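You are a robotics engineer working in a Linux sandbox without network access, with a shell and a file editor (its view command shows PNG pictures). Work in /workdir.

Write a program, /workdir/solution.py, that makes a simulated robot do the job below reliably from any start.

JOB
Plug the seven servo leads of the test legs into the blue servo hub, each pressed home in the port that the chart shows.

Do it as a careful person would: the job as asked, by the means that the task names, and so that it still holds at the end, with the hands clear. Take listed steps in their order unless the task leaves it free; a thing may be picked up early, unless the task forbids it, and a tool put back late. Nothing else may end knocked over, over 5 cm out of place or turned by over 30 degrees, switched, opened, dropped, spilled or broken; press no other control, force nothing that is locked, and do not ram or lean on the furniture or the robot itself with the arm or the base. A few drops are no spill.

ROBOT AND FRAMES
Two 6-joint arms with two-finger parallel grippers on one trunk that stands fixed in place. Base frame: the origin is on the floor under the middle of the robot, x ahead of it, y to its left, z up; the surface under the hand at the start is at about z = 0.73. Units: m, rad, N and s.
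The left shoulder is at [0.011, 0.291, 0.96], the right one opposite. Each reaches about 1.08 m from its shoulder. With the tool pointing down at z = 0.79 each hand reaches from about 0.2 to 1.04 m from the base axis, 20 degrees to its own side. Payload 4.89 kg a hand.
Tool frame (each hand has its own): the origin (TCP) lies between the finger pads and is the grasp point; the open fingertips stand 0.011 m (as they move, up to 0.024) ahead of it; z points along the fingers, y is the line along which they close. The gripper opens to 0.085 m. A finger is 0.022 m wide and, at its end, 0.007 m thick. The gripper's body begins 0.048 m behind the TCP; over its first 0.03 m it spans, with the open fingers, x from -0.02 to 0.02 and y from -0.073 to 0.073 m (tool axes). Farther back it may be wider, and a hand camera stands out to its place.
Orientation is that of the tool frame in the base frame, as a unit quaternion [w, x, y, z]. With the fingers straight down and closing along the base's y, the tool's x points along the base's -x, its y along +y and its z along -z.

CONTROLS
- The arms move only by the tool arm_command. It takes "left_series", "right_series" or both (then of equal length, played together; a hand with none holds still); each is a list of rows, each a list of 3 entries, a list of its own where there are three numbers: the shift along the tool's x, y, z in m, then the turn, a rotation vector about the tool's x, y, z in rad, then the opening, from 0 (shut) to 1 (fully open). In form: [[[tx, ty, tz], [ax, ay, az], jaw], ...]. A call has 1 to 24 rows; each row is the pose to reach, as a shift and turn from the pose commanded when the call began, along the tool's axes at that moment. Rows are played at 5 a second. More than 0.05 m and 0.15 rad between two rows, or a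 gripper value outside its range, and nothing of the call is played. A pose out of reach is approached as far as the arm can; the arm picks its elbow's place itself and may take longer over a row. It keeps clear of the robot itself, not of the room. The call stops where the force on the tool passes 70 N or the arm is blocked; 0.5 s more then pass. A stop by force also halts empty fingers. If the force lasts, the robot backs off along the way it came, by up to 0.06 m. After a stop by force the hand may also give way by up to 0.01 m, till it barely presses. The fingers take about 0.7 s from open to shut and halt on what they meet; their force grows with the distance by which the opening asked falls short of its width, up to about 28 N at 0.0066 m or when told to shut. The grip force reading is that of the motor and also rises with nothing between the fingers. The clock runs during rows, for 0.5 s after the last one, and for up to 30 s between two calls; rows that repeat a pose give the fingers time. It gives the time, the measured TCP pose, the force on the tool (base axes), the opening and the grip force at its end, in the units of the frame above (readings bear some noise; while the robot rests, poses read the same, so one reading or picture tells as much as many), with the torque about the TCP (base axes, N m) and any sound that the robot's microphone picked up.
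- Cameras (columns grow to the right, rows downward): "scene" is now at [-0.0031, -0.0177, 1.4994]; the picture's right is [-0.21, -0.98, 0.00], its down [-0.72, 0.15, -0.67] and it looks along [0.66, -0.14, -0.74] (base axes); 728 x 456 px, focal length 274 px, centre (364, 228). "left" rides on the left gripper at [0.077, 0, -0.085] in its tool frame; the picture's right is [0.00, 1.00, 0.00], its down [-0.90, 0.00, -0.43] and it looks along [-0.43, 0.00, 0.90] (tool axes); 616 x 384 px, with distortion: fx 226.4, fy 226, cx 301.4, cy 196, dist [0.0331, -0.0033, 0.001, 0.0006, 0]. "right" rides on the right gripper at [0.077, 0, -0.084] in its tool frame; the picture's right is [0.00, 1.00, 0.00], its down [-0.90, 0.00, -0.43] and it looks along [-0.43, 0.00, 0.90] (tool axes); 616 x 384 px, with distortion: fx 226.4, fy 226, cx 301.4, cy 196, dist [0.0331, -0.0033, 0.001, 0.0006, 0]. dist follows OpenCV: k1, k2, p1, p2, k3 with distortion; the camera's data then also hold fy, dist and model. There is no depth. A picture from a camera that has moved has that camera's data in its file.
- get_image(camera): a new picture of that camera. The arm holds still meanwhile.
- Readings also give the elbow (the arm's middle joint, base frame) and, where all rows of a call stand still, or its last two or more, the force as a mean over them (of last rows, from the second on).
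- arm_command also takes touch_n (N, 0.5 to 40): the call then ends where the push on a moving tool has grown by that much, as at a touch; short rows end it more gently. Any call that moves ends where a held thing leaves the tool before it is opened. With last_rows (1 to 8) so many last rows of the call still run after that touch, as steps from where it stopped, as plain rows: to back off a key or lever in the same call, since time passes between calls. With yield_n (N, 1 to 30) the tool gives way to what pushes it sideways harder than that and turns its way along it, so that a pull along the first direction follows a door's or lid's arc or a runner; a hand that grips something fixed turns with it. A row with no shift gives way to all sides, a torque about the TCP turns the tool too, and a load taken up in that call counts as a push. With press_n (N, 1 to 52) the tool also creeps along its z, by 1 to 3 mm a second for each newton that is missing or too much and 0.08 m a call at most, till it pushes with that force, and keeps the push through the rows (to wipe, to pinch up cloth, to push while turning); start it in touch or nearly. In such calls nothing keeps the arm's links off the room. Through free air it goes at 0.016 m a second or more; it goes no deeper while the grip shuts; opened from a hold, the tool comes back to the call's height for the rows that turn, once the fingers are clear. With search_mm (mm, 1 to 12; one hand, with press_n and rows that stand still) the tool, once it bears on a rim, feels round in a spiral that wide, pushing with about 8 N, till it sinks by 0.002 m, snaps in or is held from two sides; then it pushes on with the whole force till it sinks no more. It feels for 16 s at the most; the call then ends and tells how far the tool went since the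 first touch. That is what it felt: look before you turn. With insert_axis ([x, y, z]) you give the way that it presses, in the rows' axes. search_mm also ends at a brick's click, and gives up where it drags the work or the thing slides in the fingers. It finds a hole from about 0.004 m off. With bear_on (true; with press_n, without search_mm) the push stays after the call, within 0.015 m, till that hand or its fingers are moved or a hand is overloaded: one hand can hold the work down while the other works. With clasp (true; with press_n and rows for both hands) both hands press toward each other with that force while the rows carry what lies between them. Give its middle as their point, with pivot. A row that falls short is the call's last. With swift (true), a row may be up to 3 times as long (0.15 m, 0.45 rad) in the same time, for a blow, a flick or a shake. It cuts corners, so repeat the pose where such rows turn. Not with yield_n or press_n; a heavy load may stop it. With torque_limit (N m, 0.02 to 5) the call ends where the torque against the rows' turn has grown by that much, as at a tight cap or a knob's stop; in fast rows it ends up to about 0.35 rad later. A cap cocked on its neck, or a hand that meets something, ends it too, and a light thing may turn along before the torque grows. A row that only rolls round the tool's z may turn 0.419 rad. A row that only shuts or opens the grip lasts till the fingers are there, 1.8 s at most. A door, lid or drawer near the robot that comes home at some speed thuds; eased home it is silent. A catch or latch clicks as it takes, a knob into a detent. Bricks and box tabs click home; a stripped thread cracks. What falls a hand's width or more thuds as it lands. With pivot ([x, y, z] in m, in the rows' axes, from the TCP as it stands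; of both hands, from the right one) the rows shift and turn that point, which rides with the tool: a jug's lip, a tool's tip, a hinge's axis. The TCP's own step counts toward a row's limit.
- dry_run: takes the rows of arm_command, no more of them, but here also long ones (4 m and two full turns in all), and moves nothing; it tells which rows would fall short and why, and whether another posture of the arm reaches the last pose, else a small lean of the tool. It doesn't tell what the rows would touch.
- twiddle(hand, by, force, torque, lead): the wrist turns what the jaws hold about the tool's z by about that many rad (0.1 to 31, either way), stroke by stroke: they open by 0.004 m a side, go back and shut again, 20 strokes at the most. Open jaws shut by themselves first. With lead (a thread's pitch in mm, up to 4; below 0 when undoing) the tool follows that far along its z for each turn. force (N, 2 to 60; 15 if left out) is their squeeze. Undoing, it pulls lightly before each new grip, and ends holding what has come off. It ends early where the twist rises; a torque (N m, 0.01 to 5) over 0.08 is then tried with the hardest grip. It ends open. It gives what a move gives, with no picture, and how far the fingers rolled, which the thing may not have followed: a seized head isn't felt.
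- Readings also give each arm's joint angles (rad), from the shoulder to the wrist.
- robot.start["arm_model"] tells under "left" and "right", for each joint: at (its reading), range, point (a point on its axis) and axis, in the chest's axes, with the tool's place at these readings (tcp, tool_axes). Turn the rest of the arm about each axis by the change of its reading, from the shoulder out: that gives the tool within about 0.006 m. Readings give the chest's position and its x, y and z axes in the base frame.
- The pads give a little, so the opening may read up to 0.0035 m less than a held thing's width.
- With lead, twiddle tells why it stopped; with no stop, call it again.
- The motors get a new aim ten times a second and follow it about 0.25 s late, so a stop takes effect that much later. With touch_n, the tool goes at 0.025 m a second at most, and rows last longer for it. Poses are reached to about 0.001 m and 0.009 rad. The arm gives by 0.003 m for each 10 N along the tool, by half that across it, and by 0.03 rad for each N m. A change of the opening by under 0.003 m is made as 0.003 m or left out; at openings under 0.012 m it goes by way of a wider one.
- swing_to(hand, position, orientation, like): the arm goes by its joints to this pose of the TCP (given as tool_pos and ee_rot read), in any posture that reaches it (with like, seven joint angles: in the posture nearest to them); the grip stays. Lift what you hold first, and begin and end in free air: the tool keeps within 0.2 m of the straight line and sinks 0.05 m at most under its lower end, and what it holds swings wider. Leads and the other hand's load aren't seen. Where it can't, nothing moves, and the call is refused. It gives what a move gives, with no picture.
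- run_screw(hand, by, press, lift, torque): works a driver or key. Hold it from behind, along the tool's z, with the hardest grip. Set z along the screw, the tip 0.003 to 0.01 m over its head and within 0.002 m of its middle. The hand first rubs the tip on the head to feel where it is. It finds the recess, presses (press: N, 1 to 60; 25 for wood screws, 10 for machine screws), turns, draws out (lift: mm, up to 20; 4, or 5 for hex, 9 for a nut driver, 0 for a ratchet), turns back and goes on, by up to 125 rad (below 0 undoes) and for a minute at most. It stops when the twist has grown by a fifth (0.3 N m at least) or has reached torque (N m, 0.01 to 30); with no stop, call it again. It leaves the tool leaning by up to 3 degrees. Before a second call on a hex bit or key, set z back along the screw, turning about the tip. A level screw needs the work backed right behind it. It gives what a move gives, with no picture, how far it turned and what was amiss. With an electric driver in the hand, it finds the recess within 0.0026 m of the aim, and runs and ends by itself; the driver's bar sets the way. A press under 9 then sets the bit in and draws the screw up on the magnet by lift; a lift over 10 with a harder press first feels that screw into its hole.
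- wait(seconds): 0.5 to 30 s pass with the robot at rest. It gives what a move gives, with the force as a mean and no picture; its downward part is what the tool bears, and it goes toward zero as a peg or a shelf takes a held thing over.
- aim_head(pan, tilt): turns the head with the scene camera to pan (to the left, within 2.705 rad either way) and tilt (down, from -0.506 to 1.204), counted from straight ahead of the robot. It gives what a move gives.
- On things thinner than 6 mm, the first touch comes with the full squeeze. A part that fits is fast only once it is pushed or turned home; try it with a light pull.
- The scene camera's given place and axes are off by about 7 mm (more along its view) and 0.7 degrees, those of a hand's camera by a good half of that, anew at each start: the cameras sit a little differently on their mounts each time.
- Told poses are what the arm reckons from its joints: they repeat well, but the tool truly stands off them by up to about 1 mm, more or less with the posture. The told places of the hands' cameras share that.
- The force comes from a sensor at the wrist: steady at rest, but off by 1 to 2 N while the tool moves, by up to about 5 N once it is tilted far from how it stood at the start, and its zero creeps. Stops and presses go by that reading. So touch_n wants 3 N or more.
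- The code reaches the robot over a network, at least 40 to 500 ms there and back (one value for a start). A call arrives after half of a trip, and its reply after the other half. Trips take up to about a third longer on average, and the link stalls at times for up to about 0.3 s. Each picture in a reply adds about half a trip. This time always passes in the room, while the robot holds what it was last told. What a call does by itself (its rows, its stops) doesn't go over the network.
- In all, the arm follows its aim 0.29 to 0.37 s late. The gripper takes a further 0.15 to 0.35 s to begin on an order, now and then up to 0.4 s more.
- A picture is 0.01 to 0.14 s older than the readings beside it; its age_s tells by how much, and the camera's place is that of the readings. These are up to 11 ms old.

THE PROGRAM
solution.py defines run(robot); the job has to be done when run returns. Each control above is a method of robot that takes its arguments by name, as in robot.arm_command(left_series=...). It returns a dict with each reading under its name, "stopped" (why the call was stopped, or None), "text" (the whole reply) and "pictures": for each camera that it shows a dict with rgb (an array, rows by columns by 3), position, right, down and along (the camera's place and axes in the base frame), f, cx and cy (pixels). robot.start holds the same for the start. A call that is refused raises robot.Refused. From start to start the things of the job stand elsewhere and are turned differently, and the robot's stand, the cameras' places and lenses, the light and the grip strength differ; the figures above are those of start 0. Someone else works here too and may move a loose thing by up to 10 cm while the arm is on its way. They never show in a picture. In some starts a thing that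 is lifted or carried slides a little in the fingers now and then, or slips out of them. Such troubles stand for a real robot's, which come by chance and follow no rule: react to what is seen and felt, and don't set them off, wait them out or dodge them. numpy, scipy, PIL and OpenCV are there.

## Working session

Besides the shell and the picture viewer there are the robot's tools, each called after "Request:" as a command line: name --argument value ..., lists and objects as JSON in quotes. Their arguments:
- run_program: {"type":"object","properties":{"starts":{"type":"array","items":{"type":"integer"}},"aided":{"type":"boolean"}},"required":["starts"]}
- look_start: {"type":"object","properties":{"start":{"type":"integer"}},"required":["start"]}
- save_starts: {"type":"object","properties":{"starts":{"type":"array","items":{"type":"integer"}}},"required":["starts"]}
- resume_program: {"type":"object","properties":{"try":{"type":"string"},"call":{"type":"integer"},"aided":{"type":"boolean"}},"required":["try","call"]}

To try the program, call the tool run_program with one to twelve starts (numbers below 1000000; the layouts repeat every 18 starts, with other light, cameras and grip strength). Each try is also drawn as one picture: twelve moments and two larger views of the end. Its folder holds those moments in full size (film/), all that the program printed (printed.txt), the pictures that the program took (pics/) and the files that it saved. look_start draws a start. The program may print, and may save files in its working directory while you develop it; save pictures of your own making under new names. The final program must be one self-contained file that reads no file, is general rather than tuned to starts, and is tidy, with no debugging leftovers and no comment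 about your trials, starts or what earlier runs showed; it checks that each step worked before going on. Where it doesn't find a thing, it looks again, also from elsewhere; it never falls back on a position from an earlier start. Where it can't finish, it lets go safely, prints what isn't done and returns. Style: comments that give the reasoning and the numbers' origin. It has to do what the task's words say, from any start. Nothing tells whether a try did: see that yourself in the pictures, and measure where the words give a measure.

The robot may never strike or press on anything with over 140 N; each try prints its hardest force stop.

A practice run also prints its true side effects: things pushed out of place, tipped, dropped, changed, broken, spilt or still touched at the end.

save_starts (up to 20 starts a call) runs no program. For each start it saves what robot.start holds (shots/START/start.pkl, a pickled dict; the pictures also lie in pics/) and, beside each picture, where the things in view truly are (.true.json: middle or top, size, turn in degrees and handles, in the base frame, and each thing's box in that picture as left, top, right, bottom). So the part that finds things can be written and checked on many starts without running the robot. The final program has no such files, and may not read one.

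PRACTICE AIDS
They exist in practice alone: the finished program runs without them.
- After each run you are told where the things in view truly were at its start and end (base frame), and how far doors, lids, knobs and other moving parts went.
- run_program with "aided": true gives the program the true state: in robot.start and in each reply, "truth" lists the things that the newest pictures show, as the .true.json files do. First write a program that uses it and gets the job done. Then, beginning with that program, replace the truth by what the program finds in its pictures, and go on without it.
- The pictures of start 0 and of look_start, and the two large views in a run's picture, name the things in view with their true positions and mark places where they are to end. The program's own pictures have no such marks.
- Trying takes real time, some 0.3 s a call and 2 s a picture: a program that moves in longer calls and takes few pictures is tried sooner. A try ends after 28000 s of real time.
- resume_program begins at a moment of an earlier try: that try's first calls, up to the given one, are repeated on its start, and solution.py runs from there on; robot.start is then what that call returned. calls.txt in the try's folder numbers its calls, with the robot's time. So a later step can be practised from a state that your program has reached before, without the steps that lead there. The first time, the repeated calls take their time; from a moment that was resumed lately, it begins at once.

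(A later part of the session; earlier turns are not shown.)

```bash
cd /workdir && cat src/b_hub.py src/c_plug.py src/d_chart.py
```

```text
# ---------------------------------------------------------------- the hub
# Hub frame: origin in the middle socket's mouth, x away from the numerals, y along the row, z up.

def port_places(hub):
    """The sockets' mouths from left to right."""
    return apply(hub, [[0, (3 - k) * PITCH, 0] for k in range(7)])


def port_pattern(x, y, step):
    return soft_box(x, y, FRAME[0] / 2, FRAME[1] / 2, step) - soft_box(x, y, HOLE[0] / 2, HOLE[1] / 2, step)


def find_hub(view):
    """(score, pose) of the best match of the hub's top anywhere on the table."""
    step = 2 * MM
    flat, points = view.flatten(pose([0.6, 0, TABLE_Z + HUB_HEIGHT]), 0.4, 0.6, step)
    flat = np.sqrt(np.maximum(grey(flat), 0))
    x, y = grid(HUB_FRONT + 2 * MM, HUB_HALF + 6 * MM, step / 2)
    pattern = 0.6 * (1 - soft_box(x + (HUB_FRONT - HUB_BACK) / 2, y, (HUB_FRONT + HUB_BACK) / 2, HUB_HALF, step))
    for k in range(-3, 4):
        pattern += port_pattern(x, y - k * PITCH, step)
        pattern += 0.5 * soft_box(x + DIGIT_AHEAD, y - k * PITCH, 9 * MM, 6 * MM, step)
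    pattern = cv2.GaussianBlur(pattern.astype(np.float32), (0, 0), 1.5)[::2, ::2]
    middle = (np.array(flat.shape[::-1]) - 1) / 2
    best = (-1.0, None)
    for degrees in np.arange(-30, 30.1, 1.5):
        spin = cv2.getRotationMatrix2D(tuple(middle), -degrees, 1)
        fit = match(cv2.warpAffine(flat, spin, flat.shape[::-1]), pattern, 0.3)
        _, score, _, corner = cv2.minMaxLoc(fit)
        if score > best[0]:
            column, row = np.array(corner) + (np.array(pattern.shape[::-1]) - 1) / 2 - middle
            axes = turn([0, 0, np.radians(degrees)])
            best = (score, pose(points.mean((0, 1)) + axes @ [row * step, column * step, 0], axes))
    return best


def see_ports(view, hub, reach):
    """{index: pixel} of the empty sockets that show clearly within reach of where they are expected."""
    step = 0.25 * MM
    half_x, half_y = FRAME[0] / 2 + 2.5 * MM, FRAME[1] / 2 + 2.5 * MM
    pattern = cv2.GaussianBlur(port_pattern(*grid(half_x, half_y, step), step).astype(np.float32), (0, 0), 2)
    seen = {}
    for index, place in enumerate(port_places(hub)):
        frame = pose(place, hub[:3, :3])
        flat, points = view.flatten(frame, half_x + reach, half_y + reach, step)
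        fit = match(grey(flat), pattern, 4)
        row, column = np.unravel_index(np.argmax(fit), fit.shape)
        if (fit[row, column] < 0.85 or not view.inside(view.project(points[::20, ::20])).all()
                or not (0 < row < fit.shape[0] - 1 and 0 < column < fit.shape[1] - 1)):
            continue
        x = row + vertex(*fit[row - 1:row + 2, column]) - (fit.shape[0] - 1) / 2
        y = column + vertex(*fit[row, column - 1:column + 2]) - (fit.shape[1] - 1) / 2
        seen[index] = view.project(apply(frame, [x * step, y * step, 0]))
    return seen


def calibrate(views, hub):
    """Fit the hub's pose and the camera mount's error (in place) to the sockets in these views.

    Gives the hub, the number of sockets used and their typical miss in pixels.
    """
    mount = views[0].mount
    for reach in (9 * MM, 3 * MM, 2 * MM):
        seen = [(view, see_ports(view, hub, reach)) for view in views]
        seen = [(view, list(ports), np.array(list(ports.values()))) for view, ports in seen if ports]
        if not seen:
            return hub, 0, np.inf

        def moved(x):
            return nudged(hub, np.r_[x[:3], 0, 0, x[3]])

        def misses(x):
            places = port_places(moved(x))
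            return np.concatenate([(view.project(places[which], nudged(view.told, x[4:])) - pixels).ravel()
                                   for view, which, pixels in seen])

        def cost(x):
            # Weighed as 0.4 px for a socket against the mount's stated 4 mm and 0.5 degrees.
            return np.r_[misses(x) / 0.4, x[4:7] / (4 * MM), x[7:] / 0.01]

        x = least_squares(cost, np.r_[np.zeros(4), mount], loss="soft_l1", x_scale=MM).x
        count, miss = sum(len(which) for _, which, _ in seen), np.median(abs(misses(x)))
        hub, mount[:] = moved(x), x[4:]
    return hub, count, miss



# ---------------------------------------------------------------- the plugs
# Plug frame: origin where the nose leaves the body, z along the nose, x out of a broad face.

CHROMA = np.array([[1, -1, 0], [1, 1, -2]]) / np.sqrt([[2], [6]])


def chroma(rgb):
    """Colour without its brightness: a point of the plane with grey at the origin."""
    rgb = np.asarray(rgb, np.float32)
    return (rgb @ CHROMA.T / (rgb.sum(-1, keepdims=True) + 15)).astype(np.float32)


def unlikeness(rgb, colour):
    """How far off a colour is; shade and glare change its strength, so hue counts more."""
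    seen, wanted = chroma(rgb), chroma(COLOURS[colour])
    if colour == "white":
        return np.linalg.norm(seen, axis=-1)
    along = wanted / np.linalg.norm(wanted)
    return np.hypot(seen @ [-along[1], along[0]], 0.5 * (seen - wanted) @ along)


def colour_of(rgb):
    return min(COLOURS, key=lambda colour: unlikeness(rgb, colour))


def colour_map(view, colour):
    """How much of the colour each pixel holds. Hues over 27 degrees off, the neighbours', give none."""
    if colour is None or colour == "white":
        return grey(view.rgb)
    along = chroma(TINTS[colour]) / np.linalg.norm(chroma(TINTS[colour]))
    seen = view.rgb @ CHROMA.T
    return np.maximum(seen @ along - 2 * abs(seen @ [-along[1], along[0]]), 0).astype(np.float32)


def slopes(view, colour, blur):
    """The colour map's gradient, evened out so that a clear edge gives about 1 in sun and in shade."""
    if (colour, blur) not in view.memo:
        image = cv2.GaussianBlur(colour_map(view, colour), (0, 0), blur)
        slope = np.dstack([cv2.Sobel(image, cv2.CV_32F, 1, 0), cv2.Sobel(image, cv2.CV_32F, 0, 1)]) / 8
        power = cv2.GaussianBlur((slope ** 2).sum(-1), (0, 0), 2.5 * blur)
        grain = (1 + 0.025 * cv2.GaussianBlur(grey(view.rgb), (0, 0), 4)) / blur
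        view.memo[colour, blur] = slope / np.sqrt(2 * power + grain ** 2)[..., None]
    return view.memo[colour, blur]


def loops(corners, pieces):
    """Closed runs of points round four-cornered faces."""
    corners = np.asarray(corners, float)
    share = (np.arange(pieces) / pieces)[:, None]
    points = corners[:, :, None] * (1 - share) + np.roll(corners, -1, 1)[:, :, None] * share
    return np.concatenate([points.reshape(len(corners), -1, 3), corners[:, :1]], 1)


def block(rear, front, pieces):
    """The faces between two rectangles (half x, half y, z), each anticlockwise as seen from outside."""
    back, ahead = ([[sx * x, sy * y, z] for sx, sy in ((1, 1), (-1, 1), (-1, -1), (1, -1))]
                   for x, y, z in (rear, front))
    return loops([[back[k - 1], back[k], ahead[k], ahead[k - 1]] for k in range(4)] + [back[::-1], ahead], pieces)


BODY_FACES = block((THICK / 2, WIDE / 2, -LONG), (THICK / 2, WIDE / 2, 0), 4)
NOSE_FACES = block((2.5 * MM, 5.5 * MM, 0), (2.5 * MM, 5.5 * MM, NOSE), 2)[:4]
BOOT_FACES = block((2 * MM, 2 * MM, -LONG - BOOT), (2.8 * MM, 2.8 * MM, -LONG), 2)[:5]


def placed(poses, points):
    """The points in each of many frames."""
    flat = np.asarray(points, float).reshape(-1, 3) @ poses[:, :3, :3].transpose(0, 2, 1) + poses[:, None, :3, 3]
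    return flat.reshape(len(poses), *np.shape(points))


def standout(view, slope, poses, faces, lit=False):
    """For each pose, how evenly the map rises all round into the faces that the camera sees: -1 to 1.

    Edges between two seen faces cancel, which leaves the outline. With lit, a face counts as far
    as it looks up: a white side is no brighter than the table.
    """
    points = placed(poses, faces)
    pixels = view.project(points)
    step, middle = np.diff(pixels, axis=2), (pixels[:, :, 1:] + pixels[:, :, :-1]) / 2
    rise = view.sample(middle.reshape(len(poses), -1, 2), slope, cv2.INTER_LINEAR).reshape(middle.shape)
    rise = rise * view.inside(middle)[..., None]
    inflow = (rise[..., 0] * step[..., 1] - rise[..., 1] * step[..., 0]).sum(2)
    area = (middle[..., 1] * step[..., 0]).sum(2)
    weight = (area > 0).astype(float)
    if lit:
        normals = np.cross(faces[:, 1] - faces[:, 0], faces[:, -2] - faces[:, 0])
        normals /= np.linalg.norm(normals, axis=1, keepdims=True)
        weight *= np.clip(1.4 * poses[:, 2, :3] @ normals.T, 0, 1)
    # An outline is about 4.2 times as long as the root of the area inside it.
    return (weight * inflow).sum(1) / (4.2 * np.sqrt(np.maximum(area, 0).sum(1)) + 1e-6)


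def plug_score(views, colour, lit=True, nose=0.15):
    """A measure for climb of how well a plug explains the pictures: coloured body, black boot, pale nose."""
    def score(poses, level):
        # Blurred edges draw from farther, sharp ones place better.
        blur, total = 1.6 if level < 2 else 0.9, 0
        for view in views:
            bright = slopes(view, None, blur)
            body = standout(view, slopes(view, colour, blur), poses, BODY_FACES, lit and colour == "white")
            boot = -standout(view, bright, poses, BOOT_FACES)
            total = total + (0.45 * body + 0.25 * boot + 0.15 * np.minimum(body, boot)
                             + nose * standout(view, bright, poses, NOSE_FACES, lit))
        return total / len(views)

    return score


def scatter(poses, spread, count, dice):
    """Copies of the poses, each shifted and turned at random in its own axes."""
    steps = dice.uniform(-1, 1, (count, 6)) * spread
    moves = np.tile(np.eye(4), (count, 1, 1))
    moves[:, :3, 3], moves[:, :3, :3] = steps[:, :3], turn(steps[:, 3:])
    return poses[np.arange(count) % len(poses)] @ moves


def climb(score, starts, spread, count=600, rounds=6):
    """(score, pose) of the best pose found by scattering ever closer round the best so far."""
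    dice = np.random.default_rng(0)
    best, spread = np.reshape(starts, (-1, 4, 4)), np.asarray(spread, float)
    for level in range(rounds):
        poses = np.concatenate([best, scatter(best, spread * 0.5 ** level, count, dice)])
        values = score(poses, level)
        best = poses[np.argsort(-values)[:max(1, count // 50 >> level)]]
    return values.max(), best[0]


def body_colour(views, plug):
    """The colour in the middle of the plug's body."""
    points = apply(plug, [[[0, y * MM, z * MM] for y in (-3, 0, 3)] for z in (-7, -11, -15)])
    return np.median([view.sample(view.project(points)) for view in views], axis=(0, 1, 2))


def lying(place, yaw, table):
    """A plug flat on the table with its body's middle over the place; at yaw 0 its nose points to the robot."""
    return pose([place[0], place[1], table + THICK / 2], facing(yaw, -np.pi / 2)) @ pose([0, 0, LONG / 2])


def marks(views, colour, middle, half, heights, count):
    """Points near the middle where all views show a plug's most telling part, likeliest first.

    That is the body's colour or, as white is much like the table, the black boot.
    """
    step, layers = 1.5 * MM, []
    for height in heights:
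        maps = []
        for view in views:
            x, y = grid(half[0], half[1], step)
            pixels = view.project(np.stack([x + middle[0], y + middle[1], 0 * x + height], -1))
            bright = view.sample(pixels, grey(view.rgb), cv2.INTER_LINEAR)
            around = cv2.GaussianBlur(bright, (0, 0), 5) + 10
            if colour == "white":
                # Closing fills dark spots and lines alike; the opening then drops the lines.
                spots = cv2.morphologyEx(bright, cv2.MORPH_BLACKHAT, np.ones((9, 9)))
                spots = cv2.GaussianBlur(spots, (0, 0), 1.2) - cv2.GaussianBlur(spots, (0, 0), 4)
            else:
                spots = view.sample(pixels, colour_map(view, colour), cv2.INTER_LINEAR)
                spots = cv2.GaussianBlur(cv2.morphologyEx(spots, cv2.MORPH_OPEN, np.ones((4, 4))), (0, 0), 3)
                spots = spots - cv2.GaussianBlur(spots, (0, 0), 9)
            maps.append(spots / around * view.inside(pixels))
        layers.append(np.min(maps, 0))
    best, level = np.max(layers, 0), np.argmax(layers, 0)
    peaks = np.argwhere((best == cv2.dilate(best, np.ones((9, 9)))) & (best > 0.02))
    peaks = peaks[np.argsort(-best[tuple(peaks.T)])][:count]
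    return [np.array([x[r, c] + middle[0], y[r, c] + middle[1], heights[level[r, c]]]) for r, c in peaks]


def about(mark, colour, rotations):
    """Plug poses with these rotations that have their telling part on the mark."""
    poses = np.tile(pose(mark), (len(rotations), 1, 1))
    poses[:, :3, :3] = rotations
    return poses @ pose([0, 0, LONG + BOOT / 2 if colour == "white" else LONG / 2])


def best_at_marks(views, colour, spots, rotations, spread):
    """(score, pose) of the best plug of this colour that has one of the rotations on one of the spots."""
    score = plug_score(views, colour)
    rough = [climb(score, about(spot, colour, rotations), spread, 300, 2) for spot in spots]
    rough = sorted((each for each in rough if colour_of(body_colour(views, each[1])) == colour), key=lambda e: -e[0])
    return max((climb(score, plug, spread) for _, plug in rough[:2]), key=lambda e: e[0], default=(0.0, None))


def find_lying(views, colour, middle, half, table):
    """(score, pose) of this plug lying flat on the table near the middle."""
    spots = marks(views, colour, middle, half, [table + THICK / 2], 10 if colour == "white" else 3)
    rotations = [facing(yaw, -np.pi / 2) for yaw in np.radians(np.arange(0, 360, 10))]
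    return best_at_marks(views, colour, spots, rotations, [0, 4 * MM, 4 * MM, 0.2, 0, 0])


def find_tumbled(views, colour, middle, half, table):
    """(score, pose) of this plug in any attitude: on its side, on the hub, or propped up by its lead."""
    spots = marks(views, colour, middle, half, table + np.arange(6, 70, 3) * MM, 10 if colour == "white" else 2)
    rotations = Rotation.from_quat(np.random.default_rng(0).normal(size=(1200, 4))).as_matrix()
    return best_at_marks(views, colour, spots, rotations, [3 * MM] * 3 + [0.3] * 3)


def find_plug(views, colour, middle, half, table):
    """The plug's pose near the middle, or None. Two views tell whether it lies flat."""
    score, plug = find_lying(views, colour, middle, half, table)
    if score < SURE_FIT:
        # With three more ways to move, a tumbled fit always gains a little.
        other_score, other = find_tumbled(views, colour, middle, half, table)
        if other_score > score + 0.07:
            score, plug = other_score, other
    return plug if score > FAIR_FIT else None


def lies_flat(plug, table):
    return plug[2, 0] > 0.999 and abs(plug[2, 3] - table - THICK / 2) < 2 * MM


def centre_of(plug):
    return apply(plug, [0, 0, -LONG / 2])


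# ---------------------------------------------------------------- the legs and the chart
# Chart frame: origin in the middle numeral's tile, x up the board, y to the left along the row.

TILE_FACES = loops([[[sx * TILE[0] / 2, k * TILE_PITCH + sy * TILE[1] / 2, 0]
                     for sx, sy in ((1, 1), (-1, 1), (-1, -1), (1, -1))] for k in range(-3, 4)], 3)
PLATE_FACES = block((PLATE[0] / 2, PLATE[1] / 2, 0), (PLATE[0] / 2, PLATE[1] / 2, PLATE[2]), 16)


def find_legs(views, hub):
    """(score, pose) of the wooden plate that the legs stand on, anywhere within a lead's length of the hub."""
    def score(poses, level):
        blur = 4.0 if level < 2 else 1.6
        return np.mean([standout(view, slopes(view, "wood", blur), poses, PLATE_FACES) for view in views], 0)

    starts = [hub @ pose([x, y, -HUB_HEIGHT]) for x in np.arange(0.1, 0.3, 0.01) for y in np.arange(-0.2, 0.2, 0.01)]
    return climb(score, starts, [10 * MM, 10 * MM, 0, 0, 0, 0.3])


def find_chart(view, middle, table):
    """(score, pose) of the row of dark tiles. Any two colour swatches give a guess at it."""
    spots = [spot for colour in COLOURS if colour != "white"
             for spot in marks([view], colour, middle, (0.25, 0.4), [table + SWATCH_HEIGHT], 2)]
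    starts = []
    for first in spots:
        for second in spots:
            x, y, _ = second - first
            if y > max(1.5 * TILE_PITCH, abs(x)):
                axes = turn([0, 0, np.arctan2(-x, y)]) @ turn([0, CHART_LEAN - np.pi / 2, 0])
                starts += [pose(first, axes) @ pose([SWATCH_BELOW, k * TILE_PITCH, 0]) for k in range(-1, 4)]
    if not starts:
        return 0.0, None

    def score(poses, level):
        return -standout(view, slopes(view, None, 2.0 if level < 2 else 0.9), poses, TILE_FACES) / np.sqrt(7)

    return climb(score, starts, [6 * MM, 6 * MM, 15 * MM, 0.08, 0.08, 0.04], 1000, 7)


def hub_numerals(views, hub):
    """The numeral at each socket. The median over the views drops fingers and glare."""
    def glyph(view, place):
        flat = grey(view.flatten(pose(place, hub[:3, :3]) @ pose([-DIGIT_AHEAD, 0, 0]), 10 * MM, 8 * MM, MM / 2)[0])
        return (flat - flat.mean()) / (flat.std() + 5)

    return [np.median([glyph(view, place) for view in views], 0) for place in port_places(hub)]


def read_chart(view, chart, numerals):
    """{colour: socket index}, or None if a column is in doubt.

    The chart is set in the hub's typeface, so its numerals are matched against the hub's own.
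    """
    likeness, offness = [], []
    for k in range(-3, 4):
        tile = chart @ pose([0, k * TILE_PITCH, 0])
        flat = grey(view.flatten(tile, 26 * MM, 21 * MM, NUMERAL_SCALE * MM / 2)[0])
        likeness.append([match(flat, numeral, 2).max() for numeral in numerals])
        swatch = np.median(view.flatten(tile @ pose([-SWATCH_BELOW, 0, 0]), 9 * MM, 6 * MM, 3 * MM)[0], (0, 1))
        offness.append([unlikeness(swatch, colour) for colour in COLOURS])
    sockets, colours = np.argmax(likeness, 1), np.argmin(offness, 1)
    if len(set(sockets)) < 7 or len(set(colours)) < 7 or np.max(likeness, 1).min() < 0.6:
        return None
    return {list(COLOURS)[colour]: int(socket) for colour, socket in zip(colours, sockets)}
```

Request:
run_program --starts '[2,11,13,5]' --aided true

```text
start 2: the program ran to its end; ended at 1394 s after 714 calls; force stops 0; side effects: none; picture: runs/015_start2/film.png
truly, at the start (base frame, m): red lead middle [0.662, 0.026, 0.759]; red plug middle [0.516, 0.137, 0.735], turned 96.0 degrees; yellow lead middle [0.663, 0.003, 0.747]; yellow plug middle [0.55, 0.08, 0.735], turned 89.0 degrees; blue lead middle [0.643, -0.026, 0.735]; blue plug middle [0.53, 0.03, 0.735], turned 98.0 degrees; white lead middle [0.675, -0.151, 0.779]; white plug middle [0.644, -0.088, 0.735], turned 8.0 degrees; green lead middle [0.609, -0.262, 0.737]; green plug middle [0.479, -0.34, 0.735], turned 86.0 degrees; orange lead middle [0.667, -0.293, 0.747]; orange plug middle [0.548, -0.352, 0.735], turned 98.0 degrees; purple lead middle [0.665, -0.334, 0.76]; purple plug middle [0.532, -0.463, 0.735], turned 85.0 degrees; port chart middle [0.841, 0.177, 0.815], turned -69.0 degrees; mini servo middle [0.642,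 -0.61, 0.749], turned -82.0 degrees
truly, at the end (base frame, m): red lead middle [0.662, -0.053, 0.781]; red plug middle [0.556, -0.094, 0.771], turned 91.0 degrees; yellow lead middle [0.606, -0.118, 0.773]; yellow plug middle [0.556, -0.206, 0.77], turned 91.0 degrees; blue lead middle [0.632, -0.06, 0.766]; blue plug middle [0.556, -0.066, 0.771], turned 90.0 degrees; white lead middle [0.677, -0.146, 0.78]; white plug middle [0.631, -0.085, 0.736], turned 18.0 degrees; green lead middle [0.616, -0.169, 0.768]; green plug middle [0.556, -0.123, 0.771], turned 90.0 degrees; orange lead middle [0.637, -0.256, 0.77]; orange plug middle [0.556, -0.234, 0.77], turned 90.0 degrees; purple lead middle [0.635, -0.227, 0.784]; purple plug middle [0.556, -0.15, 0.77], turned 90.0 degrees; mini servo middle [0.526, -0.61, 0.749], turned -99.0 degrees; mini servo middle [0.584, -0.61, 0.749], turned -78.0 degrees
np.float64(-3.4), 'blue': np.float64(0.1), 'yellow': np.float64(-1.2), 'red': np.flo
#477 white laid out from c [ 0.6326 -0.1008  0.7367] yaw 23 tilt 90 up 1.00 to c [ 0.6288 -0.0886  0.7367] yaw 7 tilt 90 up 1.00
#492 white laid out from c [ 0.6318 -0.0892  0.7367] yaw 19 tilt 90 up 1.00 to c [ 0.6288 -0.1036  0.7367] yaw 7 tilt 90 up 1.00
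#507 white laid out from c [ 0.6321 -0.101   0.7367] yaw 24 tilt 90 up 1.00 to c [ 0.6288 -0.0886  0.7367] yaw 7 tilt 90 up 1.00
#522 white laid out from c [ 0.6333 -0.087   0.7367] yaw 19 tilt 90 up 1.00 to c [ 0.6288 -0.1036  0.7367] yaw 7 tilt 90 up 1.00
#537 white laid out from c [ 0.6322 -0.1006  0.7367] yaw 23 tilt 90 up 1.00 to c [ 0.6288 -0.0886  0.7367] yaw 7 tilt 90 up 1.00
#552 white laid out from c [ 0.6329 -0.0897  0.7367] yaw 19 tilt 90 up 1.00 to c [ 0.6288 -0.1036  0.7367] yaw 7 tilt 90 up 1.00
#567 white laid out from c [ 0.6326 -0.1007  0.7367] yaw 24 tilt 90 up 1.00 to c [ 0.6288 -0.0886  0.7367] yaw 7 tilt 90 up 1.00
#582 white laid out from c [ 0.6332 -0.0896  0.7367] yaw 19 tilt 90 up 1.00 to c [ 0.6288 -0.1036  0.7367] yaw 7 tilt 90 up 1.00
#586 rises {'purple': np.float64(-0.9), 'orange': np.float64(-1.3), 'green': np.float64(-0.5), 'blue': np.float64(-0.1), 'yellow': np.float64(-1.3), 'red': np.fl
#601 white laid out from c [ 0.6317 -0.1006  0.7367] yaw 24 tilt 90 up 1.00 to c [ 0.6288 -0.0886  0.7367] yaw 7 tilt 90 up 1.00
#616 white laid out from c [ 0.6333 -0.0859  0.7367] yaw 18 tilt 90 up 1.00 to c [ 0.6288 -0.1036  0.7367] yaw 7 tilt 90 up 1.00
#631 white laid out from c [ 0.6319 -0.1008  0.7367] yaw 24 tilt 90 up 1.00 to c [ 0.6288 -0.0886  0.7367] yaw 7 tilt 90 up 1.00
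#646 white laid out from c [ 0.6325 -0.0901  0.7367] yaw 20 tilt 90 up 1.00 to c [ 0.6288 -0.1036  0.7367] yaw 7 tilt 90 up 1.00
#661 white laid out from c [ 0.6321 -0.1008  0.7367] yaw 24 tilt 90 up 1.00 to c [ 0.6288 -0.0886  0.7367] yaw 7 tilt 90 up 1.00
#676 white laid out from c [ 0.6332 -0.0864  0.7367] yaw 19 tilt 90 up 1.00 to c [ 0.6288 -0.1036  0.7367] yaw 7 tilt 90 up 1.00
#691 white laid out from c [ 0.6318 -0.0996  0.7367] yaw 23 tilt 90 up 1.00 to c [ 0.6288 -0.0736  0.7367] yaw 7 tilt 90 up 1.00
#706 white laid out from c [ 0.6319 -0.0753  0.7367] yaw 22 tilt 90 up 1.00 to c [ 0.6288 -0.0886  0.7367] yaw 7 tilt 90 up 1.00
#710 rises {'purple': np.float64(-0.2), 'orange': np.float64(-0.8), 'green': np.float64(-0.0), 'blue': np.float64(0.3), 'yellow': np.float64(-0.8), 'red': np.flo
#713 Not plugged in: white

start 11: the program ran to its end; ended at 832 s after 541 calls; force stops 0; side effects: none; picture: runs/015_start11/film.png
truly, at the start (base frame, m): red lead middle [0.686, 0.121, 0.758]; red plug middle [0.557, 0.225, 0.735], turned 86.0 degrees; yellow lead middle [0.621, 0.106, 0.749]; yellow plug middle [0.499, 0.219, 0.735], turned 92.0 degrees; blue lead middle [0.612, 0.068, 0.738]; blue plug middle [0.485, 0.152, 0.735], turned 91.0 degrees; white lead middle [0.668, -0.085, 0.781]; white plug middle [0.631, -0.048, 0.735], turned -3.0 degrees; green lead middle [0.625, -0.157, 0.735]; green plug middle [0.497, -0.188, 0.735], turned 94.0 degrees; orange lead middle [0.674, -0.195, 0.747]; orange plug middle [0.565, -0.252, 0.735], turned 90.0 degrees; purple lead middle [0.679, -0.233, 0.759]; purple plug middle [0.552, -0.37, 0.735], turned 93.0 degrees; mini servo middle [0.526, -0.51, 0.749], turned -99.0 degrees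; mini servo middle [0.584, -0.51, 0.749], turned -78.0 degrees
truly, at the end (base frame, m): red lead middle [0.661, 0.047, 0.778]; red plug middle [0.556, 0.006, 0.771], turned 90.0 degrees; yellow lead middle [0.612, -0.033, 0.772]; yellow plug middle [0.556, -0.106, 0.771], turned 91.0 degrees; blue lead middle [0.629, 0.037, 0.765]; blue plug middle [0.556, 0.034, 0.77], turned 90.0 degrees; white lead middle [0.631, -0.075, 0.818]; white plug middle [0.556, -0.078, 0.77], turned 89.0 degrees; green lead middle [0.612, -0.085, 0.763]; green plug middle [0.556, -0.023, 0.771], turned 90.0 degrees; orange lead middle [0.645, -0.154, 0.77]; orange plug middle [0.556, -0.134, 0.77], turned 90.0 degrees; purple lead middle [0.641, -0.124, 0.771]; purple plug middle [0.556, -0.049, 0.771], turned 89.0 degrees; mini servo middle [0.526, -0.51, 0.749], turned -99.0 degrees; mini servo middle [0.584, -0.51, 0.749], turned -78.0 degrees
#77 white plug: the fingers cannot get at it
#111 white plug: the fingers cannot get at it
#124 white plug: the fingers cannot get at it
#153 white plug: the fingers cannot get at it
#166 white plug: the fingers cannot get at it
#179 white plug: the fingers cannot get at it
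#192 white plug: the fingers cannot get at it
#205 white plug: the fingers cannot get at it
#221 green laid out from c [ 0.4965 -0.1868  0.7352] yaw 94 tilt 90 up 1.00 to c [ 0.5119 -0.2166  0.7362] yaw 94 tilt 90 up 1.00
#267 purple miss
#387 rises {'purple': np.float64(-0.1), 'orange': np.float64(-0.3), 'green': np.float64(0.3), 'blue': np.float64(0.3), 'yellow': np.float64(0.1), 'red': np.float
#393 white plug: the fingers cannot get at it
#400 white plug: the fingers cannot get at it
#407 white plug: the fingers cannot get at it
#414 white plug: the fingers cannot get at it
#421 white plug: the fingers cannot get at it
#428 white plug: the fingers cannot get at it
#435 white plug: the fingers cannot get at it
#442 white plug: the fingers cannot get at it
#448 rises {'purple': np.float64(-0.1), 'orange': np.float64(-1.0), 'green': np.float64(0.8), 'blue': np.float64(0.9), 'yellow': np.float64(-0.6), 'red': np.floa
#453 white plug: the fingers cannot get at it
#465 white plug: the fingers shut to 1.6 mm
#492 white laid out from c [ 0.6311 -0.047   0.7352] yaw -4 tilt 90 up 1.00 to c [ 0.6309 -0.0767  0.7362] yaw 0 tilt 90 up 1.00
#504 white plug: the fingers cannot get down beside it
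#537 rises {'purple': np.float64(0.1), 'orange': np.float64(-0.6), 'green': np.float64(0.2), 'white': np.float64(-1.8), 'blue': np.float64(0.9), 'yellow': np.flo
#540 All seven leads are plugged in.

start 13: the program ran to its end; ended at 3301 s after 2189 calls; force stops 0; side effects: none; picture: runs/015_start13/film.png
truly, at the start (base frame, m): red lead middle [0.752, 0.084, 0.76]; red plug middle [0.622, 0.228, 0.735], turned 93.0 degrees; yellow lead middle [0.732, 0.047, 0.748]; yellow plug middle [0.59, 0.117, 0.735], turned 90.0 degrees; blue lead middle [0.747, 0.02, 0.735]; blue plug middle [0.644, 0.077, 0.735], turned 87.0 degrees; white lead middle [0.767, -0.099, 0.779]; white plug middle [0.74, -0.034, 0.735], turned -2.0 degrees; green lead middle [0.729, -0.221, 0.735]; green plug middle [0.607, -0.285, 0.735], turned 84.0 degrees; orange lead middle [0.733, -0.253, 0.748]; orange plug middle [0.604, -0.351, 0.735], turned 97.0 degrees; purple lead middle [0.787, -0.277, 0.759]; purple plug middle [0.668, -0.389, 0.735], turned 82.0 degrees; mini servo middle [0.626, -0.56, 0.749], turned -99.0 degrees; mini servo middle [0.684, -0.56, 0.749], turned -78.0 degrees
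truly, at the end (base frame, m): red lead middle [0.763, -0.015, 0.79]; red plug middle [0.656, -0.044, 0.77], turned 90.0 degrees; yellow lead middle [0.71, -0.066, 0.792]; yellow plug middle [0.656, -0.156, 0.77], turned 90.0 degrees; blue lead middle [0.733, -0.017, 0.78]; blue plug middle [0.656, -0.016, 0.77], turned 90.0 degrees; white lead middle [0.733, -0.131, 0.812]; white plug middle [0.656, -0.127, 0.771], turned 89.0 degrees; green lead middle [0.724, -0.131, 0.778]; green plug middle [0.656, -0.072, 0.771], turned 89.0 degrees; orange lead middle [0.737, -0.203, 0.776]; orange plug middle [0.656, -0.184, 0.77], turned 90.0 degrees; purple lead middle [0.746, -0.174, 0.786]; purple plug middle [0.656, -0.1, 0.77], turned 90.0 degrees; mini servo middle [0.626, -0.56, 0.749], turned -99.0 degrees; mini servo middle [0.684, -0.56, 0.749], turned -78.0 degrees
#61 white plug: the fingers cannot get at it
#254 rises {'purple': np.float64(-0.1), 'orange': np.float64(-1.2), 'green': np.float64(0.9), 'blue': np.float64(0.2), 'yellow': np.float64(-0.5), 'red': np.floa
#331 white plug: it is not to be seen
#411 white plug: it is not to be seen
#491 white plug: it is not to be seen
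#571 white plug: it is not to be seen
#651 white plug: it is not to be seen
#731 white plug: it is not to be seen
#811 white plug: it is not to be seen
#891 white plug: it is not to be seen
#897 rises {'purple': np.float64(0.0), 'orange': np.float64(-1.2), 'green': np.float64(1.1), 'blue': np.float64(0.9), 'yellow': np.float64(-0.8), 'red': np.float
#975 white plug: it is not to be seen
#1055 white plug: it is not to be seen
#1135 white plug: it is not to be seen
#1215 white plug: it is not to be seen
#1295 white plug: it is not to be seen
#1375 white plug: it is not to be seen
#1455 white plug: it is not to be seen
#1535 white plug: it is not to be seen
#1541 rises {'purple': np.float64(-0.2), 'orange': np.float64(-1.0), 'green': np.float64(0.6), 'blue': np.float64(0.4), 'yellow': np.float64(-1.2), 'red': np.floa
#1619 white plug: it is not to be seen
#1699 white plug: it is not to be seen
#1779 white plug: it is not to be seen
#1859 white plug: it is not to be seen
#1939 white plug: it is not to be seen
#2019 white plug: it is not to be seen
#2099 white plug: it is not to be seen
#2179 white plug: it is not to be seen
#2185 rises {'purple': np.float64(0.2), 'orange': np.float64(-1.1), 'green': np.float64(1.0), 'blue': np.float64(0.8), 'yellow': np.float64(-0.6), 'red': np.float
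#2188 Not plugged in: white

start 5: the program ran to its end; ended at 500 s after 281 calls; force stops 0; side effects: none; picture: runs/015_start5/film.png
truly, at the start (base frame, m): red lead middle [0.711, 0.178, 0.759]; red plug middle [0.567, 0.301, 0.735], turned 87.0 degrees; yellow lead middle [0.716, 0.154, 0.747]; yellow plug middle [0.611, 0.239, 0.735], turned 91.0 degrees; blue lead middle [0.665, 0.121, 0.738]; blue plug middle [0.542, 0.211, 0.735], turned 89.0 degrees; white lead middle [0.707, -0.001, 0.779]; white plug middle [0.66, 0.062, 0.735], turned 7.0 degrees; green lead middle [0.659, -0.115, 0.738]; green plug middle [0.531, -0.198, 0.736], turned 94.0 degrees; orange lead middle [0.671, -0.152, 0.748]; orange plug middle [0.54, -0.256, 0.735], turned 93.0 degrees; purple lead middle [0.696, -0.179, 0.759]; purple plug middle [0.552, -0.314, 0.735], turned 98.0 degrees; port chart middle [0.866, 0.334, 0.815], turned -77.0 degrees; mini servo middle [0.576, -0.46, 0.749], turned -99.0 degrees
truly, at the end (base frame, m): red lead middle [0.716, 0.095, 0.783]; red plug middle [0.606, 0.056, 0.771], turned 91.0 degrees; yellow lead middle [0.655, 0.034, 0.777]; yellow plug middle [0.606, -0.056, 0.77], turned 90.0 degrees; blue lead middle [0.681, 0.084, 0.777]; blue plug middle [0.606, 0.084, 0.77], turned 90.0 degrees; white lead middle [0.682, -0.026, 0.813]; white plug middle [0.606, -0.027, 0.771], turned 91.0 degrees; green lead middle [0.679, -0.011, 0.775]; green plug middle [0.606, 0.027, 0.771], turned 89.0 degrees; orange lead middle [0.686, -0.099, 0.779]; orange plug middle [0.606, -0.084, 0.771], turned 90.0 degrees; purple lead middle [0.698, -0.074, 0.786]; purple plug middle [0.606, 0.0, 0.771], turned 90.0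 degrees; mini servo middle [0.576, -0.46, 0.749], turned -99.0 degrees; mini servo middle [0.57, -0.535, 0.749], turned -84.0 degrees
#82 white plug: the fingers shut to 0.0 mm
#277 rises {'purple': np.float64(-0.1), 'orange': np.float64(-0.9), 'green': np.float64(0.9), 'white': np.float64(-1.3), 'blue': np.float64(0.2), 'yellow': np.fl
#280 All seven leads are plugged in.
```

```bash
cd /workdir && grep -n "" runs/015_start5/detail.txt | cut -d: -f2- | cut -c1-200 | head -150
```

```text
#4 find_hub 0.68 
#16 right hub [ 0.6059 -0.0001  0.7604] -0.007367260898652664 [-0.004  -0.0002 -0.0004 -0.0056  0.0047 -0.0019]
#19 find_hub 0.47 
#31 left hub [ 0.6069 -0.      0.7604] -0.024160527181492857 [ 0.0004  0.0001 -0.0012  0.0068 -0.0008  0.0011]
#31 find_legs 0.36 
#33 find_chart 0.97 
#38 find_lying purple 0.00 None
#38 find_lying orange 0.00 None
#38 find_lying green 0.00 None
#38 find_lying white 0.29 c [0.5602 0.1963 0.7359] yaw 187 tilt 90 up 1.00
#38 find_lying blue 0.83 c [0.5433 0.2105 0.7359] yaw 90 tilt 90 up 1.00
#38 find_lying yellow 0.74 c [0.6121 0.2391 0.7359] yaw 91 tilt 90 up 1.00
#38 find_lying red 0.82 c [0.5684 0.3004 0.7359] yaw 88 tilt 90 up 1.00
#44 find_lying purple 0.00 None
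#44 find_lying orange 0.00 None
#44 find_lying green 0.00 None
#44 find_lying white 0.27 c [0.6058 0.0274 0.7359] yaw 190 tilt 90 up 1.00
#49 find_lying purple 0.71 c [ 0.5527 -0.3144  0.7359] yaw 99 tilt 90 up 1.00
#49 find_lying orange 0.78 c [ 0.5408 -0.2564  0.7359] yaw 94 tilt 90 up 1.00
#49 find_lying green 0.81 c [ 0.5316 -0.1987  0.7359] yaw 96 tilt 90 up 1.00
#49 find_lying white 0.26 c [ 0.5557 -0.2087  0.7359] yaw 219 tilt 90 up 1.00
#54 find_lying white 0.26 c [ 0.5895 -0.0647  0.7359] yaw 100 tilt 90 up 1.00
#60 find_lying white 0.35 c [0.6611 0.0707 0.7359] yaw 179 tilt 90 up 1.00
#66 find_lying white 0.23 c [ 0.6246 -0.1307  0.7359] yaw 5 tilt 90 up 1.00
#66 legs [ 0.198   0.0007 -0.03  ] {'purple': 3, 'orange': 6, 'green': 2, 'white': 4, 'blue': 0, 'yellow': 5, 'red': 1} ['white', 'green', 'purple', 'orange', 'yellow', 'red', 'blue']
#72 find_lying white 0.40 c [0.6597 0.07   0.7359] yaw 187 tilt 90 up 1.00
#72 find_tumbled white 0.55 c [0.6058 0.0655 0.7617] yaw 165 tilt 120 up 0.79
#77 find_lying white 0.31 c [0.613  0.0398 0.7359] yaw 172 tilt 90 up 1.00
#77 find_tumbled white 0.51 c [0.6067 0.0182 0.7612] yaw 194 tilt 54 up -0.73
#77 white located c [0.6067 0.0182 0.7612] yaw 194 tilt 54 up -0.73 truth [0.66, 0.062, 0.735] yaw 7.0 tilt 90
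#82 PRINT white plug: the fingers shut to 0.0 mm
#90 find_lying white 0.68 c [0.6611 0.0617 0.7359] yaw 7 tilt 90 up 1.00
#90 find_tumbled white 0.58 c [ 0.6107 -0.0896  0.7481] yaw 201 tilt 41 up 0.60
#95 find_lying white 0.70 c [0.6612 0.062  0.7359] yaw 8 tilt 90 up 1.00
#95 find_tumbled white 0.72 c [0.6616 0.0622 0.7358] yaw 8 tilt 93 up 0.99
#95 white located c [0.6612 0.062  0.7359] yaw 8 tilt 90 up 1.00 truth [0.66, 0.062, 0.735] yaw 7.0 tilt 90
#100   fit pick 0.67
#103 white picked c [0.6605 0.0614 0.7359] yaw 8 tilt 90 up 1.00 truth [0.66, 0.062, 0.735] yaw 7.0 tilt 90 hold [0.3277 0.     0.0295] right 0.022 0.0153
#106   fit regard 0.31
#106 white regard [ 0.3277  0.7285 -0.8268] c [ 0.6062 -0.0294  0.8099] yaw 172 tilt 0 up 0.00 truth [0.606, -0.029, 0.81] yaw 90.0 tilt 3
#108   fit regard 0.21
#108 white regard [ 0.3277  0.72   -0.8496] c [ 0.6056 -0.0284  0.784 ] yaw 172 tilt 0 up 0.00 truth [0.606, -0.028, 0.784] yaw 90.0 tilt 3
#110   bear [0.4 0.8 7.1] [2.6 0.  4.8]
#111   bear [0.6 0.3 6.3] [-1.3 -2.  11.9]
#112 heard snap stop None
#112   bear [ 0.2  0.1 -0. ] [ 0.3 -0.5  7. ]
#113   bear [ 0.2  0.2 -0.1] [-1.2 -1.3 14.7]
#114   bear [ 0.2  0.2 -0.2] [-2.  -1.8 20.4]
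#115   bear [ 0.2  0.2 -0.2] [-0.6 -3.2  1.9]
#117 let go 0.0177
#122 find_lying green 0.71 c [ 0.5318 -0.1988  0.7359] yaw 97 tilt 90 up 1.00
#122 find_tumbled green 0.68 c [ 0.5326 -0.1985  0.734 ] yaw 96 tilt 77 up -0.41
#122 green located c [ 0.5318 -0.1988  0.7359] yaw 97 tilt 90 up 1.00 truth [0.531, -0.198, 0.736] yaw 94.0 tilt 90
#126   fit pick 0.82
#129 green picked c [ 0.5318 -0.199   0.7359] yaw 95 tilt 90 up 1.00 truth [0.531, -0.198, 0.736] yaw 94.0 tilt 90 hold [0.6277 0.     0.589 ] right 0.03 0.0147
#132   fit regard 0.55
#132 green regard [ 0.6277  0.6944 -0.1744] c [0.6056 0.0268 0.81  ] yaw 74 tilt 0 up 0.00 truth [0.606, 0.027, 0.81] yaw 90.0 tilt 2
#134   fit regard 0.45
#134 green regard [0.6277 0.8118 0.0311] c [0.6059 0.0277 0.784 ] yaw -74 tilt 0 up -0.01 truth [0.606, 0.028, 0.784] yaw 90.0 tilt 1
#136   bear [ 0.  -0.1  6.7] [ 0.2 -0.3  4.2]
#137   bear [-0.3  0.1  4.9] [-0.2 -1.3 10. ]
#138 heard snap stop None
#138   bear [-0.1 -0.  -0.2] [ 0.7 -0.8  7.2]
#139   bear [-0.1 -0.  -0.3] [-0.7  0.2 14.3]
#140   bear [-0.1 -0.  -0.3] [-1.  -0.6 20.2]
#141   bear [-0.1  0.  -0.3] [-0.3 -0.8  1.8]
#143 let go 0.0177
#148 find_lying purple 0.73 c [ 0.5528 -0.3148  0.7359] yaw 99 tilt 90 up 1.00
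#148 find_tumbled purple 0.70 c [ 0.5537 -0.3146  0.7336] yaw 98 tilt 77 up -0.32
#148 purple located c [ 0.5528 -0.3148  0.7359] yaw 99 tilt 90 up 1.00 truth [0.552, -0.314, 0.735] yaw 98.0 tilt 90
#152   fit pick 0.82
#155 purple picked c [ 0.553  -0.3149  0.7359] yaw 99 tilt 90 up 1.00 truth [0.552, -0.314, 0.735] yaw 98.0 tilt 90 hold [-0.2723  0.      0.2954] right 0.03 0.0147
#158   fit regard 0.50
#158 purple regard [-0.2723  0.6111  0.1539] c [ 0.6063 -0.0006  0.8105] yaw 203 tilt 0 up -0.00 truth [0.607, -0.001, 0.81] yaw 90.0 tilt 3
#160   fit regard 0.46
#160 purple regard [-0.2723  1.6895 -0.0175] c [ 0.6055 -0.0015  0.784 ] yaw 203 tilt 0 up -0.00 truth [0.606, 0.0, 0.783] yaw 90.0 tilt 3
#162   bear [-0.1  0.4  7.9] [-0.2 -1.2  6.8]
#163   bear [ 0.  -0.3  7.3] [-1.2 -2.6 14.1]
#164   bear [-0.2 -0.7  6.5] [-1.6 -4.3 19.4]
#165 heard snap stop None
#165   bear [-0.2 -0.7  0.1] [ 0.2 -1.5  8.6]
#166   bear [-0.3 -0.8 -0. ] [-0.6  0.2 16.9]
#167   bear [-0.3 -0.9 -0.2] [-1.1 -2.3 21.5]
#168   bear [-0.2 -0.8 -0.1] [-0.8 -0.6  1.5]
#170 let go 0.0177
#175 find_lying orange 0.75 c [ 0.5407 -0.2564  0.7359] yaw 95 tilt 90 up 1.00
#175 orange located c [ 0.5407 -0.2564  0.7359] yaw 95 tilt 90 up 1.00 truth [0.54, -0.256, 0.735] yaw 93.0 tilt 90
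#179   fit pick 0.84
#182 orange picked c [ 0.5404 -0.2566  0.7359] yaw 94 tilt 90 up 1.00 truth [0.54, -0.256, 0.735] yaw 93.0 tilt 90 hold [0.2277 0.     0.0671] right 0.03 0.0153
#184   fit regard 0.58
#184 orange regard [0.2277 0.7963 0.1946] c [ 0.6066 -0.085   0.8099] yaw 210 tilt 0 up -0.00 truth [0.608, -0.085, 0.809] yaw 90.0 tilt 2
#186   fit regard 0.52
#186 orange regard [0.2277 0.9734 0.2192] c [ 0.6055 -0.0845  0.784 ] yaw 210 tilt 0 up -0.00 truth [0.606, -0.084, 0.784] yaw 90.0 tilt 2
#188   bear [-0.   0.5  7.2] [-0.1 -0.2  5.4]
#189   bear [-0.1 -0.3  5. ] [-0.5 -1.3 10.8]
#190 heard snap stop None
#190   bear [-0.3 -0.2  0.2] [-0.3 -1.1  9.2]
#191   bear [-0.4 -0.2  0.2] [-1.6 -1.8 15.2]
#192   bear [-0.4 -0.2  0.1] [-1.7  0.  21.7]
#193   bear [-0.3 -0.1  0.2] [-0.3 -1.1  1.4]
#195 let go 0.0177
#201 find_lying yellow 0.78 c [0.612  0.2392 0.7359] yaw 91 tilt 90 up 1.00
#201 yellow located c [0.612  0.2392 0.7359] yaw 91 tilt 90 up 1.00 truth [0.611, 0.239, 0.735] yaw 91.0 tilt 90
#205   fit pick 0.89
#208 yellow picked c [0.6113 0.239  0.7359] yaw 91 tilt 90 up 1.00 truth [0.611, 0.239, 0.735] yaw 91.0 tilt 90 hold [ 0.2239  0.     -0.0542] left 0.03 0.0147
#211   fit regard 0.67
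#211 yellow regard [ 0.2239 -0.4359 -2.7593] c [ 0.6064 -0.0556  0.8081] yaw 259 tilt 0 up -0.01 truth [0.606, -0.056, 0.808] yaw 90.0 tilt 1
#213   fit regard 0.68
#213 yellow regard [ 0.2239 -0.2315 -2.3577] c [ 0.6062 -0.0558  0.784 ] yaw 155 tilt 0 up 0.00 truth [0.606, -0.056, 0.783] yaw 90.0 tilt 2
#215   bear [-0.3  0.4  7.2] [0.1 0.1 5.2]
#216   bear [0.1 0.1 5.3] [-0.4 -0.6  8.7]
#217 heard snap stop None
#217   bear [-0.4  0.2  0.3] [-0.5 -0.3  7.8]
#218   bear [-0.3  0.1  0.3] [-1.7  1.3 16.3]
#219   bear [-0.4  0.1  0.1] [-2.3  1.8 20.4]
#220   bear [-0.3  0.1  0.2] [-3.1  1.3  4. ]
#222 let go 0.0177
#227 find_lying red 0.79 c [0.5686 0.3008 0.7359] yaw 87 tilt 90 up 1.00
#227 red located c [0.5686 0.3008 0.7359] yaw 87 tilt 90 up 1.00 truth [0.567, 0.301, 0.735] yaw 87.0 tilt 90
#231   fit pick 0.91
#234 red picked c [0.5678 0.3009 0.7359] yaw 87 tilt 90 up 1.00 truth [0.567, 0.301, 0.735] yaw 87.0 tilt 90 hold [-0.4761  0.      0.204 ] left 0.03 0.0147
#237   fit regard 0.64
#237 red regard [-0.4761 -0.2866  0.6633] c [0.6065 0.0559 0.8117] yaw 189 tilt 0 up -0.00 truth [0.607, 0.056, 0.811] yaw 90.0 tilt 0
#239   fit regard 0.61
#239 red regard [-0.4761 -0.0124  0.5244] c [0.6063 0.0559 0.7843] yaw 270 tilt 0 up -0.00 truth [0.607, 0.056, 0.783] yaw 90.0 tilt 1
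#241   bear [-1.3  0.1  7.2] [-3.5 -1.4  5.4]
#242   bear [-1.1 -0.2  5.3] [-1.5  0.9 10. ]
#243 heard snap stop None
#243   bear [-1.5  0.1  0.4] [-0.6  0.8  8.1]
#244   bear [-1.4  0.1  0.4] [-2.   2.2 16.3]
#245   bear [-1.5  0.   0.3] [-2.   0.3 20.9]
#246   bear [-1.4  0.   0.4] [-3.7  2.   3.9]
#248 let go 0.0177
#253 find_lying blue 0.77 c [0.5431 0.2105 0.7359] yaw 89 tilt 90 up 1.00
#253 blue located c [0.5431 0.2105 0.7359] yaw 89 tilt 90 up 1.00 truth [0.542, 0.211, 0.735] yaw 89.0 tilt 90
#257   fit pick 0.87
#260 blue picked c [0.543  0.2105 0.7359] yaw 89 tilt 90 up 1.00 truth [0.542, 0.211, 0.735] yaw 89.0 tilt 90 hold [ 0.3239  0.     -0.0051] left 0.03 0.0153
#262   fit regard 0.58
#262 blue regard [ 0.3239 -0.4855  0.0821] c [0.6063 0.0849 0.8104] yaw 98 tilt 0 up 0.01 truth [0.606, 0.085, 0.809] yaw 90.0 tilt 1
#264   fit regard 0.46
#264 blue regard [ 0.3239 -0.2839  0.2928] c [0.6062 0.084  0.7841] yaw 260 tilt 0 up -0.00 truth [0.606, 0.084, 0.783] yaw 90.0 tilt 1
#266   bear [-0.6 -0.2  7.3] [-1.   0.8  6.2]
#267   bear [-0.7 -0.1  5.4] [-1.4  1.2 11.2]
#268 heard snap stop None
#268   bear [-0.7  0.   0.8] [-0.5  0.8  9.3]
#269   bear [-0.8  0.   0.7] [-1.9  2.1 17.3]
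#270   bear [-0.8  0.   0.6] [-2.1 -0.3 21.3]
#271   bear [-0.8  0.   0.7] [-3.5  1.8  3.9]
#273 let go 0.0177
#277   fit inspect 0.55
```

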